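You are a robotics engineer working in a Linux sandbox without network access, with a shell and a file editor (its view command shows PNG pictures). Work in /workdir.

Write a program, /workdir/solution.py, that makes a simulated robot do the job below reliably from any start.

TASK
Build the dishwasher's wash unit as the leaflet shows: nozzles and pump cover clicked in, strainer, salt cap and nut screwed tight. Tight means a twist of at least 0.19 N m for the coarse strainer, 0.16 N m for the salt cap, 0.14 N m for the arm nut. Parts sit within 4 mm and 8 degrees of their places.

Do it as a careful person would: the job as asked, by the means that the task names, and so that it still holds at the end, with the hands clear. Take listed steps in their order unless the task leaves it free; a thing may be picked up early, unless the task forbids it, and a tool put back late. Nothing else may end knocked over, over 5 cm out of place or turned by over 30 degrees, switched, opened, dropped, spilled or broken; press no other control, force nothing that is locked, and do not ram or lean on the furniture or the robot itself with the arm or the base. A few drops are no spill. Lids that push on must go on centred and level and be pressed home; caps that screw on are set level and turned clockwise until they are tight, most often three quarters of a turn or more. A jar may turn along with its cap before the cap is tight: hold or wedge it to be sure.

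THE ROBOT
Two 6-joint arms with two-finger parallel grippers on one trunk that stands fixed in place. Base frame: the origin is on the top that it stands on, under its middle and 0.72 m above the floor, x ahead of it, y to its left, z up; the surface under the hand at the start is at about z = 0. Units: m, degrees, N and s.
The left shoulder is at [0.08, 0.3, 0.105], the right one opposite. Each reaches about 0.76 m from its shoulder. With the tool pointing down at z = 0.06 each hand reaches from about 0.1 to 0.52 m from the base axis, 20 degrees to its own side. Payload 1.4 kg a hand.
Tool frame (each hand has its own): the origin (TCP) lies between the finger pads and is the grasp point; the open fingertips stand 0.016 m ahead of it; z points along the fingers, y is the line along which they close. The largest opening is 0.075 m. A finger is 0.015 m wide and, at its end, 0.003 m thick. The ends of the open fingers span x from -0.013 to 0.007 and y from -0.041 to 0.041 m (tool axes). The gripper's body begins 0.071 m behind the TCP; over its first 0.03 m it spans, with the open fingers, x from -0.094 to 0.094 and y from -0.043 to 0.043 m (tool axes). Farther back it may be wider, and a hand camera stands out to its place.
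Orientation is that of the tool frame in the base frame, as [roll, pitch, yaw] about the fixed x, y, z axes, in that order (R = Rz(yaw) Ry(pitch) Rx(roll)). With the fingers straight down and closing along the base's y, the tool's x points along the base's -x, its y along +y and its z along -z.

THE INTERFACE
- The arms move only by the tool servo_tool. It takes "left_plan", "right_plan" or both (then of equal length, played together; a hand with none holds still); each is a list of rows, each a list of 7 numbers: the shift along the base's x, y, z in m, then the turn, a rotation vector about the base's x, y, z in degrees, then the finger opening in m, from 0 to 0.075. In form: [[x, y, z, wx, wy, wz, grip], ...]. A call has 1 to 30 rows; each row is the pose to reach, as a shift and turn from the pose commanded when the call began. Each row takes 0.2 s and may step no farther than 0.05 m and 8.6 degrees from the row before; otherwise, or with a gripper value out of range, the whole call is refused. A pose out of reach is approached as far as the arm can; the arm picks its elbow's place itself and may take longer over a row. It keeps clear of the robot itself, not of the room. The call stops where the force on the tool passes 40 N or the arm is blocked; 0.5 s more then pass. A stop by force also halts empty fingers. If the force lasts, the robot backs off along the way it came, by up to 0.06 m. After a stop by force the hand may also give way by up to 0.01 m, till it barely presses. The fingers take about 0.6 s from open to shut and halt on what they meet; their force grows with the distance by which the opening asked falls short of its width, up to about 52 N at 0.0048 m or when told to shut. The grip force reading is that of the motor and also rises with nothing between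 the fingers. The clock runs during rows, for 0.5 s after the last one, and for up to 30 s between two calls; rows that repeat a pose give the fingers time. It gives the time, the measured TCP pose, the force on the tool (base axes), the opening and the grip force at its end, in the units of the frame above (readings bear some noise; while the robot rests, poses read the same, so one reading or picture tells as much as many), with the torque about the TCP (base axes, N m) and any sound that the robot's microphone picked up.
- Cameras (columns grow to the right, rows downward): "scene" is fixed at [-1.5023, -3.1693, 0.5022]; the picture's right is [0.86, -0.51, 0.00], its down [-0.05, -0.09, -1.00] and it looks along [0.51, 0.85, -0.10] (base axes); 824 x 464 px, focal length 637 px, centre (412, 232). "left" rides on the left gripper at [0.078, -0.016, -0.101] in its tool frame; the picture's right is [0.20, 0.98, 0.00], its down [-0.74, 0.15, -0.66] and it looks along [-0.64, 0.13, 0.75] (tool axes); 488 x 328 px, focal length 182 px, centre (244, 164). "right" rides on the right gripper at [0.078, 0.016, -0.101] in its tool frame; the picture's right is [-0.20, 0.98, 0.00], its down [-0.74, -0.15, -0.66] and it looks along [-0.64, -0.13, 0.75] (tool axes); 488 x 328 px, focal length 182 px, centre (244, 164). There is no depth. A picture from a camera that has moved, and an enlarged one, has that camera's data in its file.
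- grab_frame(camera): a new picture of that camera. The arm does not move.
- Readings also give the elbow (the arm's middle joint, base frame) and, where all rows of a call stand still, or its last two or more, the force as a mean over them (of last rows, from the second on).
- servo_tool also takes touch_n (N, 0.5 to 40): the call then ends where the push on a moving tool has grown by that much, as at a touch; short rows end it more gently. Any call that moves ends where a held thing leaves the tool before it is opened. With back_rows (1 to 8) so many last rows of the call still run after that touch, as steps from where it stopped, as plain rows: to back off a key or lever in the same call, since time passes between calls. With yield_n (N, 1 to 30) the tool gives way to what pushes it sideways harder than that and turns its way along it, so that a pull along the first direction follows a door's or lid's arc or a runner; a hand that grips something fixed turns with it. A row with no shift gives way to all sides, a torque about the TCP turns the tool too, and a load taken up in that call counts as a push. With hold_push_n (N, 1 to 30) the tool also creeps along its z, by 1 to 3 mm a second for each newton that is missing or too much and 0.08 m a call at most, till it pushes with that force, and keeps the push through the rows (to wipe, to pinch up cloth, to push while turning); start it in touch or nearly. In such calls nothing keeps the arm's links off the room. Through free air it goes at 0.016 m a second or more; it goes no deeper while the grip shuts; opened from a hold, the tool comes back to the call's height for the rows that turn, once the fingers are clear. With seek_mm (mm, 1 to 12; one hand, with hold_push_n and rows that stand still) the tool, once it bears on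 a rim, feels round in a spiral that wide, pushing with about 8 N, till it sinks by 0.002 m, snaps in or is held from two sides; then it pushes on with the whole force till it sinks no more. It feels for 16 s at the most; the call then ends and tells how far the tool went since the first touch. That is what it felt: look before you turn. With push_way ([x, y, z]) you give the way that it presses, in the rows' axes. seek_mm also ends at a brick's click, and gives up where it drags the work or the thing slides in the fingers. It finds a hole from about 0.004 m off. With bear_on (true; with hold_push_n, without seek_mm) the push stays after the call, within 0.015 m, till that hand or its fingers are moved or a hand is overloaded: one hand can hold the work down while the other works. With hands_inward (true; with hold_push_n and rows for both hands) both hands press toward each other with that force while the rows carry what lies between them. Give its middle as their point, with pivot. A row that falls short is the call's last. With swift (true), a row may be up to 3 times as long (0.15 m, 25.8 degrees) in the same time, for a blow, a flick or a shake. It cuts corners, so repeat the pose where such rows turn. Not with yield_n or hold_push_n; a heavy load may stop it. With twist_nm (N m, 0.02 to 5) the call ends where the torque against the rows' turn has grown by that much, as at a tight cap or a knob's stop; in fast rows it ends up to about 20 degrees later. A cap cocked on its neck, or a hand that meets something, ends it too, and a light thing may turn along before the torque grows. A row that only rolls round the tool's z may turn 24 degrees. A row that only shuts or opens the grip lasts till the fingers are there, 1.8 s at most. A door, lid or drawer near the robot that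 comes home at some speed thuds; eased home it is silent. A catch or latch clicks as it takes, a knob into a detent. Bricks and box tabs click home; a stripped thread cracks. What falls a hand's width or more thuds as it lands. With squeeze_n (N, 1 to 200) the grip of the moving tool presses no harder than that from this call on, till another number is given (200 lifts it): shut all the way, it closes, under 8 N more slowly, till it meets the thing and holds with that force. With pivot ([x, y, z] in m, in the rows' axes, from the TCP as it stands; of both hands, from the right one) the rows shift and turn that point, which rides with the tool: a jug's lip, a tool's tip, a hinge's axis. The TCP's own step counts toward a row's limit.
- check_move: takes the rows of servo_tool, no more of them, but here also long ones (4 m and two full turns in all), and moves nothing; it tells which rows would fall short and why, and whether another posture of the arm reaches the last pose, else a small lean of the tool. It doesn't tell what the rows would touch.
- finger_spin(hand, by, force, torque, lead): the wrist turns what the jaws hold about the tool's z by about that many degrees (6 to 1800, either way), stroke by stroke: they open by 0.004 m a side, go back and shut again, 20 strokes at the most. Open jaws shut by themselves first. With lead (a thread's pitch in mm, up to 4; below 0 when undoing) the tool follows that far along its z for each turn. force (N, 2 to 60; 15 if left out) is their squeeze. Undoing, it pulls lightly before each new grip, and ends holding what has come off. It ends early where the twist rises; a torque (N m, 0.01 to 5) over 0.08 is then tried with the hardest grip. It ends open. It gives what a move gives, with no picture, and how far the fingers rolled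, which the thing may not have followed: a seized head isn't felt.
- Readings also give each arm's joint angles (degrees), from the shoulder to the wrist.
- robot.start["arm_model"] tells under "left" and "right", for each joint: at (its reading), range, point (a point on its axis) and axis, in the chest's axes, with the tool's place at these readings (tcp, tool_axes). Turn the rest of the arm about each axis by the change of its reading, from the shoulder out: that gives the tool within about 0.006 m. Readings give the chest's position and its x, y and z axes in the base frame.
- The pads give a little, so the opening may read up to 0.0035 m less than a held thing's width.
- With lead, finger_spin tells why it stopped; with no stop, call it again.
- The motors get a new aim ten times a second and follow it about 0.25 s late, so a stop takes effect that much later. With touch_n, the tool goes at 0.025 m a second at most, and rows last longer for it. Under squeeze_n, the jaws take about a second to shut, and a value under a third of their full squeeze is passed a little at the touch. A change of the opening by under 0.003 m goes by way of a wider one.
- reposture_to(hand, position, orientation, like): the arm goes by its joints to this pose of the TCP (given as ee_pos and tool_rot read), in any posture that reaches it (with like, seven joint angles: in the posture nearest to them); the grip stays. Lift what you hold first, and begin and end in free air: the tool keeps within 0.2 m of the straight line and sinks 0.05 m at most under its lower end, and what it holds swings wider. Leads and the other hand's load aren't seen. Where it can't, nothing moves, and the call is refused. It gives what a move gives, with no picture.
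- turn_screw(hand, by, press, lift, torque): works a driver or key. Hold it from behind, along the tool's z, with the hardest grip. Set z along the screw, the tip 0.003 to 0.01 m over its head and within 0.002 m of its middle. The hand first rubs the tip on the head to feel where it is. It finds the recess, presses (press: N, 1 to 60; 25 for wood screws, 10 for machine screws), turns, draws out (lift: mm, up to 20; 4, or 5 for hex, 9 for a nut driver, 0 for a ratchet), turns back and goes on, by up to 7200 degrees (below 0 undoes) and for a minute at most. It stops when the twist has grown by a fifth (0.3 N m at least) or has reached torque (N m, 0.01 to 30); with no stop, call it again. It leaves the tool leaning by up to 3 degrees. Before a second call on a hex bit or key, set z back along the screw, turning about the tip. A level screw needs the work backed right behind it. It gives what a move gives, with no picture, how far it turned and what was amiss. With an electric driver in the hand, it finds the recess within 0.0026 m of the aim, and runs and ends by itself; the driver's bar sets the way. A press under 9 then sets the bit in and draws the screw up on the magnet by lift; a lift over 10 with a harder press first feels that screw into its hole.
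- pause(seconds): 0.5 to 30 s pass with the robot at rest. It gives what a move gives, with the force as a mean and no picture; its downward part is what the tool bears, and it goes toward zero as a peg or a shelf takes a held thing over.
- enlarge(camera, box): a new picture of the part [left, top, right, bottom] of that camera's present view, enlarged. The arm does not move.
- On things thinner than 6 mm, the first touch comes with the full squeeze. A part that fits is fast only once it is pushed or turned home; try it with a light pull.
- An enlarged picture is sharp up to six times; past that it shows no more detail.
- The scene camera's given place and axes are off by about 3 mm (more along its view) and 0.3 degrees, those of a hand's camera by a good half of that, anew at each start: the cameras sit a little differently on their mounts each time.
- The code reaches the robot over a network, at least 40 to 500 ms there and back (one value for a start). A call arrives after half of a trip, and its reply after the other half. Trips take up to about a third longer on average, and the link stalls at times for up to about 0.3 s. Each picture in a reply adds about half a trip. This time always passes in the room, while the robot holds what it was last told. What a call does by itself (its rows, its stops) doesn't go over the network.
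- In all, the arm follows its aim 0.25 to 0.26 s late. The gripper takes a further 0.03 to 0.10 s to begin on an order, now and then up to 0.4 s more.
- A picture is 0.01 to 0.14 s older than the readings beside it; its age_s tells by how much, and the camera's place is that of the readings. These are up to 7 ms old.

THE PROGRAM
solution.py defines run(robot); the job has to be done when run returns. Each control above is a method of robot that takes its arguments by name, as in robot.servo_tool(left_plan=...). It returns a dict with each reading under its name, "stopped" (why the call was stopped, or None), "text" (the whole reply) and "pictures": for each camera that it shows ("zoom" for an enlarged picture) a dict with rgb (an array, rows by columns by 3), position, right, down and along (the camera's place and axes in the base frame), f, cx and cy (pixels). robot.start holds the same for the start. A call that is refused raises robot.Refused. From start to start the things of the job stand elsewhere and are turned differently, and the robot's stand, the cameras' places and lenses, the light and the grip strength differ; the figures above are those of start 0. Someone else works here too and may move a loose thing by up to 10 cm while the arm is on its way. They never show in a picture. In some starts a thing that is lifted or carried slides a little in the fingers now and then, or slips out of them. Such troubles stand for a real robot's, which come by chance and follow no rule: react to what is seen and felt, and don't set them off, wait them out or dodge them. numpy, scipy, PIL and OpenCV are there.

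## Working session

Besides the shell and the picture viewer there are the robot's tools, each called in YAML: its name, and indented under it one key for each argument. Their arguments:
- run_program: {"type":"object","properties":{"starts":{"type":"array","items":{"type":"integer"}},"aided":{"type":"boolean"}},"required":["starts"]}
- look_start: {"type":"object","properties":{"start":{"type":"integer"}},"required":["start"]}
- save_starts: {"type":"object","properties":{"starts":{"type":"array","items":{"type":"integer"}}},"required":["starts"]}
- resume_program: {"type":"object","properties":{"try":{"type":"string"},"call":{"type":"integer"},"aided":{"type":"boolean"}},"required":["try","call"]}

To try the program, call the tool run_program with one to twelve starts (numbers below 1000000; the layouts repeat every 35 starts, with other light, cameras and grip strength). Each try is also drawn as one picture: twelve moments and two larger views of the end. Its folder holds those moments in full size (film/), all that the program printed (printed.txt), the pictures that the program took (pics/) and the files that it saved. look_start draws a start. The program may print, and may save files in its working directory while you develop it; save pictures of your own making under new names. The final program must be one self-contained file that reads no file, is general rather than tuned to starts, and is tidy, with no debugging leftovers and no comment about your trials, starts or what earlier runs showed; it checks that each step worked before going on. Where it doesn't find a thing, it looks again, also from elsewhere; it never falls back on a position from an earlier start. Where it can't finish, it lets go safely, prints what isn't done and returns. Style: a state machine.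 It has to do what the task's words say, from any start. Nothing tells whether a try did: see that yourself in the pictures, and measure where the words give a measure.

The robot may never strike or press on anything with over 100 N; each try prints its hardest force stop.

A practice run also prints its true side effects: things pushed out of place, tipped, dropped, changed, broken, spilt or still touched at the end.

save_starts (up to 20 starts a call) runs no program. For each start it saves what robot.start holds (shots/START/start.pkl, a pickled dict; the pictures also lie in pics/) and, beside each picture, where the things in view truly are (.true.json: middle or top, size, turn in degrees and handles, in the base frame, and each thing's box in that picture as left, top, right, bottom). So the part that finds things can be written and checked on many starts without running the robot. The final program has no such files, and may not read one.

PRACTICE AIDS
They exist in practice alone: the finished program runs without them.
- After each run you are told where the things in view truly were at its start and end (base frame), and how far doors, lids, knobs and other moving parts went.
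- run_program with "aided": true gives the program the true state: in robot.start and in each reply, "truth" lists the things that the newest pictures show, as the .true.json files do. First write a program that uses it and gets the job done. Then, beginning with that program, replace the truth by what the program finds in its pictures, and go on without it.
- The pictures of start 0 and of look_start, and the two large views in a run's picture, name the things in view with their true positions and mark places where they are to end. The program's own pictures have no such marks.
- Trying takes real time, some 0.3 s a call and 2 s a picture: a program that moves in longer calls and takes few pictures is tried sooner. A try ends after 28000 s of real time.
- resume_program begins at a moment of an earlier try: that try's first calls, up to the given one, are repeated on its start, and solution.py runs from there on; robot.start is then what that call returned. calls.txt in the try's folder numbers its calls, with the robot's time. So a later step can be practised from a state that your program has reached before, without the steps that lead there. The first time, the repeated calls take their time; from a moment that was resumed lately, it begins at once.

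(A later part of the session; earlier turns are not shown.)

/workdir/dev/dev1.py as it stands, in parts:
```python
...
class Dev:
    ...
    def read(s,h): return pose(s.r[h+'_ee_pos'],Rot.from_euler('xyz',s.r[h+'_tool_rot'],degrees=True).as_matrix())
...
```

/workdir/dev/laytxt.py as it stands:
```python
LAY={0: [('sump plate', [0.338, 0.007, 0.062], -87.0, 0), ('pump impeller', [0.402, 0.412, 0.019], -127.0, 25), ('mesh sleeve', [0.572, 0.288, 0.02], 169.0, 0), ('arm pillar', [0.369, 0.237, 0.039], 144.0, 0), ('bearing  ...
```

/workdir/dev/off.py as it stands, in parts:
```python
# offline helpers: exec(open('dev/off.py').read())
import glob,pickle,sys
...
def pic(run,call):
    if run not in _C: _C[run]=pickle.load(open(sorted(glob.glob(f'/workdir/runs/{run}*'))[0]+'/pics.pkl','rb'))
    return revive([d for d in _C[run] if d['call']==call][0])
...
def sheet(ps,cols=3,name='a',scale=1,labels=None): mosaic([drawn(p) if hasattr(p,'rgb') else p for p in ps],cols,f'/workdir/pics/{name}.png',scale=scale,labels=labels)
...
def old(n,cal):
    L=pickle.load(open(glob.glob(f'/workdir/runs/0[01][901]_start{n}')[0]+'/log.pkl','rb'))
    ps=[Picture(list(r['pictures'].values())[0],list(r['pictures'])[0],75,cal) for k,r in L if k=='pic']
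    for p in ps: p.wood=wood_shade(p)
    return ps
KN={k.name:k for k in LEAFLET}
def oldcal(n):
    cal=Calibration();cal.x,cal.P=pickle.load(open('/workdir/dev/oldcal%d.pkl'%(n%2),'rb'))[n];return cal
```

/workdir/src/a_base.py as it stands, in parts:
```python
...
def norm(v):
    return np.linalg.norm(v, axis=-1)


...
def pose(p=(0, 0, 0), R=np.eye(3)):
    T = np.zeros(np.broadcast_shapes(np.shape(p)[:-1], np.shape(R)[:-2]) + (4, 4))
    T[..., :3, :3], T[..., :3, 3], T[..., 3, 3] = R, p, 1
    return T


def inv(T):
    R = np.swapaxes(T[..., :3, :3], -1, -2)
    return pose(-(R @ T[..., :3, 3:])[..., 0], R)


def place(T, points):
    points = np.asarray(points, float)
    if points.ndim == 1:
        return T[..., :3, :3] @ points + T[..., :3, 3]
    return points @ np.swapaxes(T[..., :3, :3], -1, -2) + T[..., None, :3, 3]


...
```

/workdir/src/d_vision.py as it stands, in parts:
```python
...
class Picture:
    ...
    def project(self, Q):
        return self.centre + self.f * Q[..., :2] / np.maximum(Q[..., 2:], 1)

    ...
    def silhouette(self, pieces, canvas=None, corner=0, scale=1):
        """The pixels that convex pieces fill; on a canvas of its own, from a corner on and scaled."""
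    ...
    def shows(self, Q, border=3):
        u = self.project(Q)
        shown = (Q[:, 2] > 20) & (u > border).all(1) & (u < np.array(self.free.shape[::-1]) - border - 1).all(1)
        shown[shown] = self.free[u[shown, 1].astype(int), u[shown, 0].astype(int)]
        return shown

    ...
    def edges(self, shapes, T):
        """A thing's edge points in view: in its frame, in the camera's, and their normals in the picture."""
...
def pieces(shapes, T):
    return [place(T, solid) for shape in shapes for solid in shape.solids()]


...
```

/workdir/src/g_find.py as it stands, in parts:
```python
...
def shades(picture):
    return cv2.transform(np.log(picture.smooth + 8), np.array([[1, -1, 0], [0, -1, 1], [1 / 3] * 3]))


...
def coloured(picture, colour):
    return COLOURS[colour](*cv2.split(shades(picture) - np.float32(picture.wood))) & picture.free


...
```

run_program:
  starts: [1,14,32]
  aided: true

```text
start 1: the program ran to its end; ended at 164 s after 85 calls; force stops 0; side effects: none; picture: runs/033_start1/film.png
truly, at the start (base frame, m): sump plate middle [0.248, -0.18, 0.062], turned 92.0 degrees; check valve middle [0.361, 0.254, 0.023], turned 83.0 degrees; pump impeller middle [0.326, 0.197, 0.022], turned 45.0 degrees; mesh sleeve middle [0.471, 0.263, 0.028], turned 95.0 degrees; arm pillar middle [0.209, 0.099, 0.024], turned -84.0 degrees; bearing ring middle [0.4, -0.39, 0.02], turned -90.0 degrees; wash arm middle [0.455, -0.12, 0.019], turned -85.0 degrees; thrust washer middle [0.4, -0.48, 0.018], turned -90.0 degrees; pump cover middle [0.419, 0.363, 0.017], turned 97.0 degrees; salt cap middle [0.157, 0.109, 0.011], turned 68.0 degrees; arm nut middle [0.315, -0.589, 0.011], turned -147.0 degrees; spray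 nozzle middle [0.371, -0.44, 0.015], turned 89.0 degrees; drive nozzle middle [0.483, -0.468, 0.019], turned -148.0 degrees; spray nozzle middle [0.382, -0.26, 0.011], turned 88.0 degrees; spray nozzle middle [0.451, -0.458, 0.019], turned -175.0 degrees; spray nozzle middle [0.492, -0.365, 0.019], turned 144.0 degrees
truly, at the end (base frame, m): sump plate middle [0.248, -0.18, 0.062], turned 92.0 degrees; check valve middle [0.361, 0.254, 0.023], turned 83.0 degrees; mesh sleeve middle [0.471, 0.263, 0.028], turned 95.0 degrees; arm pillar middle [0.209, 0.099, 0.024], turned -84.0 degrees; bearing ring middle [0.4, -0.39, 0.02], turned -90.0 degrees; wash arm middle [0.455, -0.12, 0.019], turned -85.0 degrees; thrust washer middle [0.4, -0.48, 0.018], turned -90.0 degrees; pump cover middle [0.419, 0.363, 0.017], turned 97.0 degrees; coarse strainer middle [0.582, 0.2, 0.03], turned 74.0 degrees; salt cap middle [0.157, 0.109, 0.011], turned 68.0 degrees; arm nut middle [0.315, -0.589, 0.011], turned -147.0 degrees; spray nozzle middle [0.541, -0.466, 0.011], turned 133.0 degrees; spray nozzle middle [0.371, -0.44, 0.015], turned 89.0 degrees; drive nozzle middle [0.483, -0.468, 0.019], turned -148.0 degrees; spray nozzle middle [0.451, -0.458, 0.019], turned -175.0 degrees; spray nozzle middle [0.492, -0.365, 0.019], turned 144.0 degrees
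 ring [ 404.6 -393.2   18. ] bearing ring 0.75 [ 395.9 -388.7   17.2] 1.18
51|93 inspect arm nut [ 309.8 -583.6   14.8] arm nut 0.84 [ 314.  -592.8    4.7] 1.71
52|93 inspect spray nozzle [ 458.9 -460.4   15. ] spray nozzle 0.79 [ 454.6 -459.3    7.7] 2.60
53|93 inspect spray nozzle [ 374.6 -440.6   15. ] spray nozzle 0.45 [ 372.5 -440.8    5.8] 20.43
54|93 inspect spray nozzle [ 497.9 -364.6   15. ] spray nozzle 0.71 [ 499.6 -363.6    3.6] 1.34
55|93 inspect spray nozzle [ 535.6 -462.6   15. ] spray nozzle 0.74 [ 545.4 -466.8   -0.4] 2.02
56|93 inspect drive nozzle [ 237.3 -548.5   15. ] drive nozzle 0.62 [ 238.8 -554.1    6.8] 3.20
57|93 inspect drive nozzle [ 490.9 -470.2   15. ] drive nozzle 0.69 [ 489.5 -470.3    5. ] 3.18
60|111 inspect spray nozzle [ 200.7 -406.6   15. ] spray nozzle 0.62 [ 202.2 -403.7    4.7] 0.73
62|116 inspect spray nozzle [ 381.5 -261.6   15. ] spray nozzle 0.67 [ 386.2 -262.9    1.7] 1.63
63|116 inspect mesh sleeve [490.2 259.8  23.9] mesh sleeve 0.25 [476.4 258.8  30.9] 51.75
64|116 inspect coarse strainer [574.8 201.6  33.3] coarse strainer 0.64 [581.7 200.3  27. ] 0.97
65|116 inspect arm pillar [480.1 260.1  35.1] arm pillar 0.26 [477.7 261.5  37.8] 52.81
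67|125 inspect thrust washer [ 397.8 -478.6   15.7] thrust washer 0.78 [ 396.3 -479.6   15.4] 0.96
69|128 inspect spray nozzle [ 374.6 -440.6   15. ] spray nozzle 0.37 [ 374.1 -438.6   14.3] 152.90
72|135 inspect mesh sleeve [208.6  95.7  23.9] mesh sleeve 0.00 [208.6  95.7  43.9] 0.00
74|139 inspect arm pillar [202.8 102.6  35.1] arm pillar 0.59 [207.6  96.5  25.1] 68.90
77|148 inspect spray nozzle [ 374.6 -440.6   15. ] spray nozzle 0.39 [ 371.9 -436.3    9.8] 15.51
79|152 inspect mesh sleeve [ 301.4 -813.5   23.9] mesh sleeve 0.19 [ 286.5 -844.2   35.5] 75.79
81|156 inspect spray nozzle [ 374.6 -440.6   15. ] spray nozzle 0.42 [ 374.9 -447.2    7.1] 90.12
84|162 inspect mesh sleeve [490.2 259.8  23.9] mesh sleeve 0.60 [466.5 262.2  32.2] 0.10
85|162 inspect spray nozzle [ 374.6 -440.6   15. ] spray nozzle 0.45 [ 369.8 -439.    10.4] 106.18
85|162 board 0.75 [378.8 183.2  -1.1] -89.90
85|162 board 0.60 [ 376.6 -434.     1.8] -90.24
L1 pics 47 cpu 58 pump impeller [-12.   4.  -0.] t179/0 q0.62; bearing ring [-6.  4.  0.] t1/0 q0.75; spray nozzle [-6.  5.  3.] t106/90 q0.45; drive nozzle [-7.  5.  0.] t3/0 q0.69; spray nozzle [-6.  5.  0.] t2/0 q0.79; spray nozzle [-8.  4.  0.] t1/0 q0.71; spray nozzle [-9.  5.  0.] t2/0 q0.74; extra drive nozzle [ 238. -551.   11.] q0.62

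start 14: the program ran to its end; ended at 128 s after 75 calls; force stops 0; side effects: none; picture: runs/033_start14/film.png
truly, at the start (base frame, m): sump plate middle [0.319, 0.19, 0.062], turned 87.0 degrees; mesh sleeve middle [0.268, 0.502, 0.028], turned 79.0 degrees; arm pillar middle [0.543, 0.432, 0.031], turned 2.0 degrees; bearing ring middle [0.39, -0.082, 0.02], turned -90.0 degrees; wash arm middle [0.471, 0.183, 0.019], turned -89.0 degrees; thrust washer middle [0.391, -0.172, 0.018], turned -90.0 degrees; pump cover middle [0.394, 0.666, 0.017], turned 69.0 degrees; coarse strainer middle [0.559, 0.508, 0.03], turned -160.0 degrees; arm nut middle [0.147, -0.066, 0.011], turned -179.0 degrees; spray nozzle middle [0.39, -0.256, 0.011], turned -163.0 degrees; spray nozzle middle [0.527, -0.125, 0.011], turned -172.0 degrees; spray nozzle middle [0.477, -0.192, 0.019], turned -25.0 degrees; spray nozzle middle [0.459, -0.068, 0.019], turned 178.0 degrees; spray nozzle middle [0.318, -0.259, 0.011], turned -112.0 degrees; drive nozzle middle [0.544, 0.018, 0.011], turned -46.0 degrees; tall hoop middle [0.3, -0.39, 0.064], turned -90.0 degrees
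truly, at the end (base frame, m): sump plate middle [0.319, 0.19, 0.062], turned 87.0 degrees; mesh sleeve middle [0.268, 0.502, 0.028], turned 79.0 degrees; arm pillar middle [0.543, 0.432, 0.031], turned 2.0 degrees; bearing ring middle [0.39, -0.082, 0.02], turned -90.0 degrees; wash arm middle [0.471, 0.183, 0.019], turned -89.0 degrees; thrust washer middle [0.391, -0.172, 0.018], turned -90.0 degrees; pump cover middle [0.394, 0.666, 0.017], turned 69.0 degrees; coarse strainer middle [0.559, 0.508, 0.03], turned -160.0 degrees; spray nozzle middle [0.39, -0.256, 0.011], turned -163.0 degrees; spray nozzle middle [0.527, -0.125, 0.011], turned -172.0 degrees; spray nozzle middle [0.477, -0.192, 0.019], turned -25.0 degrees; spray nozzle middle [0.459, -0.068, 0.019], turned 178.0 degrees; spray nozzle middle [0.318, -0.259, 0.011], turned -112.0 degrees; drive nozzle middle [0.544, 0.018, 0.011], turned -46.0 degrees; tall hoop middle [0.3, -0.39, 0.064], turned -90.0 degrees; nozzle board middle [0.371, -0.128, 0.01], turned -90.0 degrees
 travel left cost 176.4 top 253
1|2 travel right cost 98.2 top 253
4|8 plate left (30, 170, 175, 4) 0.82 [306.4 188.   -5.5] 86.84
8|15 sight left 0.79 [ 0.5 -0.3 -0.6  0.4  0.   0.2]
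10|17 sight left 0.81 [-1.3 -0.2 -0.2 -0.1 -0.2 -0. ]
12|20 sight left 0.86 [ 0.  -0.5  0.3  0.1  0.1 -0.1]
17|30 sight right 0.86 [-0.4 -0.  -0.6 -0.1 -0.  -0.1]
19|33 sight right 0.80 [ 0.   1.6 -0.7  0.1  0.2  0.1]
21|36 sight right 0.83 [ 0.3  0.8  0.8  0.1 -0.   0.1]
35|58 travel left cost 1001.8 top 251
37|60 travel left cost 1001.8 top 250
45|70 arm 0.98 [468.5 184.3  12.5] 91.35
46|70 inspect mesh sleeve [269.8 511.8  23.9] mesh sleeve 0.79 [266.4 500.8  31.5] 0.90
47|70 inspect coarse strainer [547.1 504.   33.3] coarse strainer 0.82 [563.2 510.5  26.8] 1.22
48|70 inspect arm pillar [539.2 432.1  35.1] arm pillar 0.84 [543.6 431.6  31.8] 0.24
50|82 inspect salt cap [149.6 477.6  14.5] salt cap 0.67 [151.7 480.    9.9] 0.31
52|86 inspect check valve [190.5 180.2  18.5] check valve 0.69 [192.5 177.8  13.2] 2.62
55|92 inspect spray nozzle [ 314.5 -258.9   15. ] spray nozzle 0.75 [ 319.4 -260.     6.2] 0.25
57|96 inspect spray nozzle [ 239.9 -169.2   15. ] spray nozzle 0.71 [ 241.  -169.4    8. ] 1.38
59|101 inspect arm nut [144.3 -59.6  14.8] arm nut 0.82 [143.9 -62.7   7.2] 0.94
61|105 inspect bearing ring [389.9 -85.2  18. ] bearing ring 0.75 [390.  -83.1  20.5] 0.52
62|105 inspect spray nozzle [464.6 -64.7  15. ] spray nozzle 0.77 [462.5 -66.   15.8] 0.65
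63|105 inspect spray nozzle [ 483.4 -189.9   15. ] spray nozzle 0.83 [ 482.8 -191.3   13.3] 1.65
64|105 inspect spray nozzle [ 522.  -125.1   15. ] spray nozzle 0.79 [ 531.2 -123.9    7.6] 0.25
65|105 inspect spray nozzle [ 388.9 -256.6   15. ] spray nozzle 0.68 [ 393.6 -257.     5.4] 0.81
67|113 inspect pump impeller [148.7 275.2  17.5] pump impeller 0.70 [146.1 288.2  12.9] 0.03
68|113 inspect drive nozzle [537.8  21.2  15. ] drive nozzle 0.64 [547.   19.8   7.4] 1.99
71|121 inspect drive nozzle [278.8  22.1  15. ] drive nozzle 0.72 [281.5  17.7   8.8] 0.56
73|124 inspect pump cover [391.4 663.6  21. ] pump cover 0.82 [393.3 666.9  18.8] 0.08
75|128 inspect thrust washer [ 392.4 -172.1   15.7] thrust washer 0.83 [ 390.1 -172.5   18.8] 0.47
75|128 board 0.70 [378.8 486.   -2.2] -90.72
75|128 board 0.86 [ 367.6 -126.5   -0.7] -89.39
L14 pics 39 cpu 46

start 32: the program ran to its end; ended at 179 s after 86 calls; force stops 0; side effects: none; picture: runs/033_start32/film.png
truly, at the start (base frame, m): sump plate middle [0.34, -0.08, 0.062], turned -90.0 degrees; check valve middle [0.351, 0.106, 0.015], turned 138.0 degrees; mesh sleeve middle [0.557, 0.257, 0.02], turned -96.0 degrees; arm pillar middle [0.522, 0.101, 0.014], turned 31.0 degrees; bearing ring middle [0.366, -0.341, 0.02], turned -90.0 degrees; wash arm middle [0.495, -0.08, 0.019], turned -90.0 degrees; thrust washer middle [0.366, -0.431, 0.018], turned -90.0 degrees; pump cover middle [0.399, 0.42, 0.017], turned 151.0 degrees; coarse strainer middle [0.108, 0.134, 0.03], turned 67.0 degrees; arm nut middle [0.373, -0.276, 0.015], turned 0.0 degrees; spray nozzle middle [0.431, -0.377, 0.019], turned -128.0 degrees; spray nozzle middle [0.45, -0.216, 0.011], turned -6.0 degrees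; spray nozzle middle [0.419, -0.335, 0.019], turned -97.0 degrees; drive nozzle middle [0.403, -0.54, 0.007], turned -167.0 degrees; spray nozzle middle [0.549, -0.375, 0.011], turned -158.0 degrees; sump board middle [0.38, 0.235, 0.012], turned -90.0 degrees
truly, at the end (base frame, m): sump plate middle [0.34, -0.08, 0.062], turned -90.0 degrees; check valve middle [0.351, 0.106, 0.015], turned 138.0 degrees; pump impeller middle [0.188, -0.045, 0.014], turned -44.0 degrees; mesh sleeve middle [0.557, 0.257, 0.02], turned -96.0 degrees; arm pillar middle [0.522, 0.101, 0.014], turned 31.0 degrees; wash arm middle [0.495, -0.08, 0.019], turned -90.0 degrees; pump cover middle [0.399, 0.42, 0.017], turned 151.0 degrees; coarse strainer middle [0.108, 0.134, 0.03], turned 67.0 degrees; salt cap middle [0.179, 0.321, 0.011], turned 88.0 degrees; spray nozzle middle [0.45, -0.216, 0.011], turned -6.0 degrees; arm rest middle [0.495, -0.08, 0.006], turned -90.0 degrees; sump board middle [0.38, 0.235, 0.012], turned -90.0 degrees; nozzle board middle [0.346, -0.386, 0.01], turned -90.0 degrees; wash unit leaflet middle [0.649, -0.063, 0.133], turned -89.0 degrees; dishwasher spares carton middle [0.705, 0.34, 0.045], turned -94.0 degrees
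 -0.4 -0.   0.2 -0.1]
25|52 sight right 0.82 [-1.2  0.3  0.4 -0.  -0.  -0. ]
49|90 arm 0.98 [497.4 -79.3  12.5] -89.55
50|90 inspect mesh sleeve [396.5 420.   23.9] mesh sleeve 0.28 [401.9 420.4  15.4] 8.08
51|90 inspect pump cover [399.  419.4  21. ] pump cover 0.78 [401.6 420.6  17.5] 0.21
52|90 inspect arm pillar [559.9 257.7  35.2] arm nut 0.26 [528.6 254.4  29.7] 65.83
54|103 inspect salt cap [180.3 321.   14.5] salt cap 0.89 [182.3 321.5   8.6] 2.69
54|103 travel left cost 1001.6 top 177
56|109 inspect coarse strainer [110.5 138.3  33.3] coarse strainer 0.77 [112.3 135.7  26.7] 1.08
57|109 inspect thrust washer [ 370.  -434.2   15.7] thrust washer 0.78 [ 370.5 -430.8   18.9] 0.86
58|109 inspect spray nozzle [ 427.3 -338.3   15. ] spray nozzle 0.72 [ 426.3 -334.1   16. ] 0.35
59|109 inspect spray nozzle [ 439.3 -379.8   15. ] spray nozzle 0.76 [ 438.3 -376.7   16.4] 0.54
60|109 inspect spray nozzle [ 551.2 -375.5   15. ] spray nozzle 0.75 [ 558.8 -374.4    8.4] 0.31
61|109 inspect drive nozzle [ 400.  -530.6   15. ] drive nozzle 0.74 [ 412.3 -543.     2. ] 90.22
62|109 inspect drive nozzle [ 279.1 -529.5   15. ] drive nozzle 0.68 [ 283.1 -532.8   10. ] 1.21
65|128 inspect pump impeller [186.6 -54.7  17.5] pump impeller 0.70 [190.  -44.9  12.2] 0.22
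66|128 inspect spray nozzle [ 196.1 -154.6   15. ] spray nozzle 0.64 [ 197.1 -154.1    7.5] 0.99
67|128 inspect spray nozzle [ 228.7 -229.9   15. ] spray nozzle 0.66 [ 234.2 -228.2    2.2] 91.07
69|134 inspect bearing ring [ 372.7 -343.4   18. ] bearing ring 0.81 [ 368.3 -341.6   20.3] 0.39
70|134 inspect arm nut [ 374.4 -276.8   14.8] arm nut 0.70 [ 378.3 -276.9   11.7] 15.95
72|139 inspect spray nozzle [ 452.1 -217.4   15. ] spray nozzle 0.75 [ 452.9 -213.7    9.1] 0.34
75|148 inspect check valve [350.5 104.6  18.5] check valve 0.65 [352.3 106.9  14.3] 1.86
77|154 inspect mesh sleeve [568.9 258.8  23.9] mesh sleeve 0.72 [557.2 257.7  23.4] 0.30
79|159 inspect arm pillar [ 599.2 -109.8   35.1] arm pillar 0.39 [ 572.9 -114.7   43.7] 48.65
82|168 inspect arm pillar [514.8 104.5  35.1] arm pillar 0.35 [567.   85.8  36.3] 57.17
85|176 inspect arm pillar [ 591.3 -226.1   35.2] arm pillar 0.41 [ 572.1 -216.4   41.2] 64.09
86|176 inspect arm pillar [ 599.2 -109.8   35.1] arm pillar 0.41 [ 572.2 -114.8   44. ] 48.88
86|176 board 0.82 [382.  235.1  -2. ] -90.05
86|176 board 0.87 [ 348.9 -387.1   -0.8] -89.51
L32 pics 45 cpu 53 MISSED arm pillar [524.1  101.26  14.  ] t90; extra arm pillar [ 588. -108.   31.] q0.41
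```

```bash
cd /workdir && grep -h "impeller" runs/033_start1/printed.txt | head -3; python - <<'E'
exec(open('dev/off.py').read())
def sh(run,calls):
    out=[]
    for c in calls:
        p=pic(run,c);im=p.rgb.copy();im[~p.free]=(im[~p.free]*.6+[60,0,60]).astype(np.uint8)
        a=max(p.asked,key=lambda a:a[3]);
        for u in p.project(p.edges(KN[a[0]].shapes,a[2])[1]): cv2.circle(im,(int(u[0]*16),int(u[1]*16)),10,(0,255,0),-1,cv2.LINE_AA,4)
        out.append(im)
    return out
c=int([l for l in open('runs/033_start1/printed.txt') if 'inspect pump imp' in l][0].split('|')[0])
sheet(sh('033_start1',[53,69,77,81,85,63,84,c])+sh('033_start32',[82,79,52,67]),4)
E
```

```text
48|93 inspect pump impeller [322.4 194.1  17.5] pump impeller 0.62 [324.5 196.9  -1. ] 179.40
L1 pics 47 cpu 58 pump impeller [-12.   4.  -0.] t179/0 q0.62; bearing ring [-6.  4.  0.] t1/0 q0.75; spray nozzle [-6.  5.  3.] t106/90 q0.45; drive nozzle [-7.  5.  0.] t3/0 q0.69; spray nozzle [-6.  5.  0.] t2/0 q0.79; spray nozzle [-8.  4.  0.] t1/0 q0.71; spray nozzle [-9.  5.  0.] t2/0 q0.74; extra drive nozzle [ 238. -551.   11.] q0.62
```

View /workdir/pics/a.png

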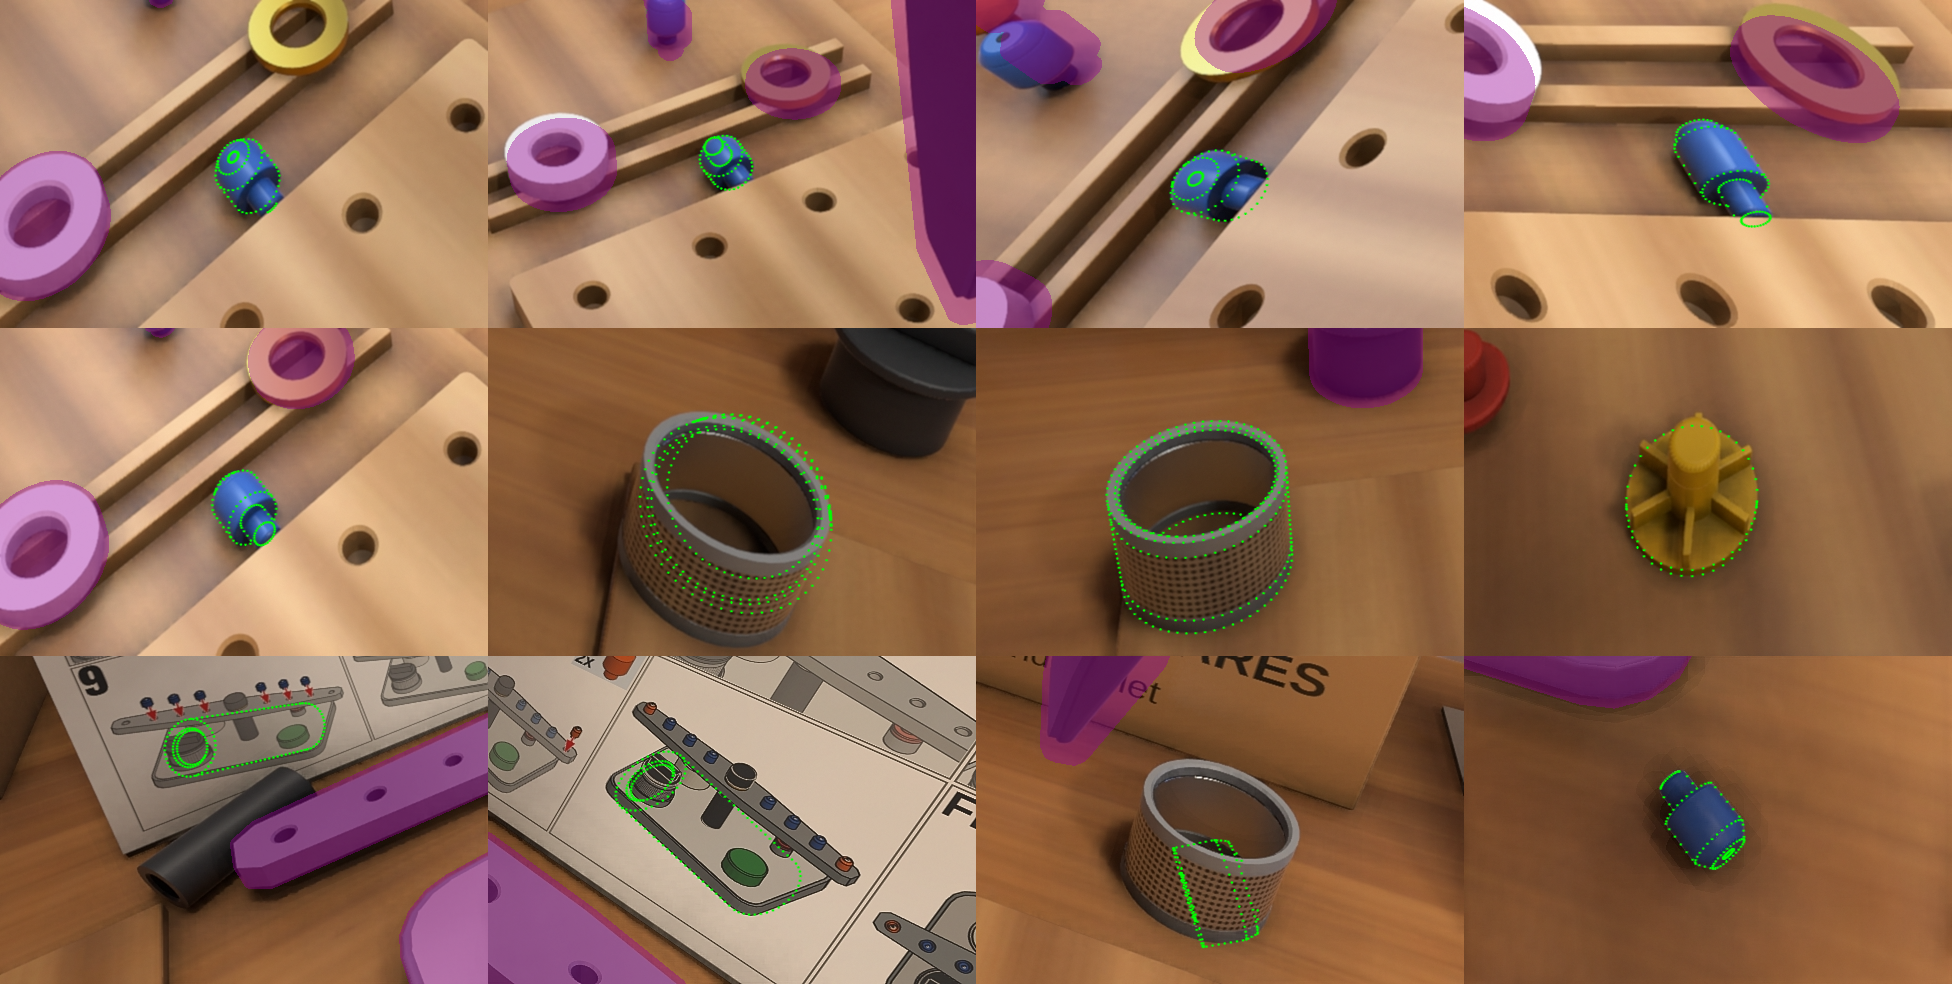

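```bash
cd /workdir && cat > dev/t.py <<'E'
exec(open('dev/off.py').read());import time,collections
cv2.setNumThreads(1)
T=collections.defaultdict(list)
for n in LAY:
    for t in LAY[n]:
        if t[0] in KN and t[3]>2: T[t[0]].append(t[3])
for k in T: print(k,sorted(T[k]))
S=collections.defaultdict(list)
for n in range(0,35,2):
    cal=oldcal(n);ps=old(n,cal)
    for p in ps:
        sh=shades(p)-p.wood
        for t in LAY[n]:
            if t[0] in KN and t[3]<3 and t[0] not in('wash arm',):
                k=KN[t[0]];c=np.array(t[1])*1e3
                if norm(c-p.pose[:3,3])>380 or not p.shows(place(inv(p.pose),c[None]),12)[0]: continue
                m=cv2.erode(p.silhouette(pieces(k.shapes,pose(c-k.middle))),np.ones((5,5)))>0;m&=p.free
                if m.sum()>25: S[k.name].append([*np.percentile(sh[m][:,2],(20,50,80)),*np.median(sh[m][:,:2],0),coloured(p,k.colour)[m].mean()])
for k in S: print('%-16s'%k,len(S[k]),np.percentile(S[k],(5,50,95),axis=0).T.round(2).tolist())
E
export OMP_NUM_THREADS=1 OPENBLAS_NUM_THREADS=1; python dev/t.py
```

```text
pump impeller [25, 25, 27, 28]
arm pillar [69, 90, 90, 90, 90]
spray nozzle [90, 90, 90, 90, 90, 90, 90, 90, 90, 90, 90, 90, 90, 90, 90, 180]
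arm nut [16, 19, 19, 20, 21, 24]
salt cap [10, 11, 11, 14, 15, 15, 16]
coarse strainer [12, 16, 18]
drive nozzle [90, 90, 90, 90, 180, 180]
mesh sleeve [10, 10, 10, 11, 14, 14]
pump cover [9, 11, 11, 12, 12, 12, 13]
pump cover       19 [[0.01, 0.3, 0.62], [0.48, 0.7, 0.83], [0.57, 0.74, 0.83], [-0.36, -0.33, -0.29], [0.37, 0.39, 0.43], [0.92, 0.99, 1.0]]
thrust washer    31 [[-1.16, -0.7, -0.47], [-0.49, -0.24, 0.12], [-0.21, -0.02, 0.36], [-0.21, -0.11, -0.01], [-0.36, -0.28, 0.07], [0.16, 0.76, 0.84]]
arm pillar       37 [[-1.64, -1.19, -1.03], [-1.21, -0.97, -0.8], [-1.03, -0.75, -0.43], [-0.23, -0.18, -0.1], [0.26, 0.33, 0.4], [0.84, 0.97, 1.0]]
spray nozzle     133 [[-0.88, -0.65, -0.41], [-0.72, -0.47, -0.18], [-0.5, -0.2, -0.01], [-0.68, -0.61, -0.52], [0.81, 0.88, 0.92], [0.87, 1.0, 1.0]]
bearing ring     35 [[-0.47, -0.24, 0.07], [0.13, 0.51, 0.67], [0.5, 0.61, 0.72], [-0.33, -0.3, -0.26], [0.33, 0.36, 0.4], [0.61, 0.8, 0.94]]
check valve      31 [[-1.11, -0.89, -0.66], [-0.83, -0.54, -0.33], [-0.64, -0.31, -0.2], [0.61, 0.66, 0.76], [0.14, 0.19, 0.22], [0.94, 1.0, 1.0]]
drive nozzle     40 [[-0.89, -0.65, -0.43], [-0.76, -0.45, -0.2], [-0.39, -0.13, 0.03], [0.26, 0.39, 0.47], [-0.79, -0.53, -0.18], [0.53, 0.93, 1.0]]
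coarse strainer  18 [[-1.35, -1.0, -0.82], [-1.17, -0.62, -0.31], [-0.84, -0.46, -0.13], [-0.34, -0.31, -0.26], [0.4, 0.42, 0.45], [0.89, 0.99, 1.0]]
salt cap         16 [[-0.69, -0.4, 0.04], [-0.45, -0.15, 0.09], [-0.4, -0.13, 0.14], [-0.97, -0.91, -0.79], [-0.18, -0.13, -0.01], [0.95, 0.99, 1.0]]
pump impeller    18 [[-0.89, -0.66, -0.28], [-0.7, -0.33, 0.12], [-0.37, -0.03, 0.26], [-0.13, -0.06, -0.01], [-1.03, -0.77, -0.23], [0.79, 1.0, 1.0]]
mesh sleeve      18 [[-1.44, -0.67, -0.55], [-0.96, -0.55, -0.39], [-0.56, -0.34, -0.18], [-0.1, -0.06, -0.0], [0.11, 0.17, 0.22], [0.32, 0.43, 0.57]]
arm nut          15 [[-1.25, -0.96, -0.62], [-0.58, -0.49, -0.34], [-0.46, -0.36, -0.17], [-0.32, -0.3, -0.22], [0.33, 0.39, 0.42], [0.83, 0.96, 1.0]]
```

```bash
cd /workdir && cat > dev/t.py <<'E'
exec(open('dev/off.py').read())
out=[]
for run,c in(('033_start1',63),('033_start1',84),('033_start32',52),('033_start14',46),('032_start16',148)):
    p=pic(run,c);r,b,v=cv2.split(shades(p)-np.float32(p.wood))
    d=norm(p.asked[0][1]-p.pose[:3,3]);s=p.f/d
    R,B,V=[cv2.GaussianBlur(x,(0,0),s) for x in(r,b,v)]
    out+=[p.rgb,np.uint8(np.dstack([(B-R)*600,-V*200,0*V]).clip(0,255)),np.uint8(np.dstack([coloured(p,'grey'),(B-R>.1)&(V<-.2),0*V])*255)]
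sheet(out,6,scale=.6)
E
python dev/t.py
```

```text
(no output)
```

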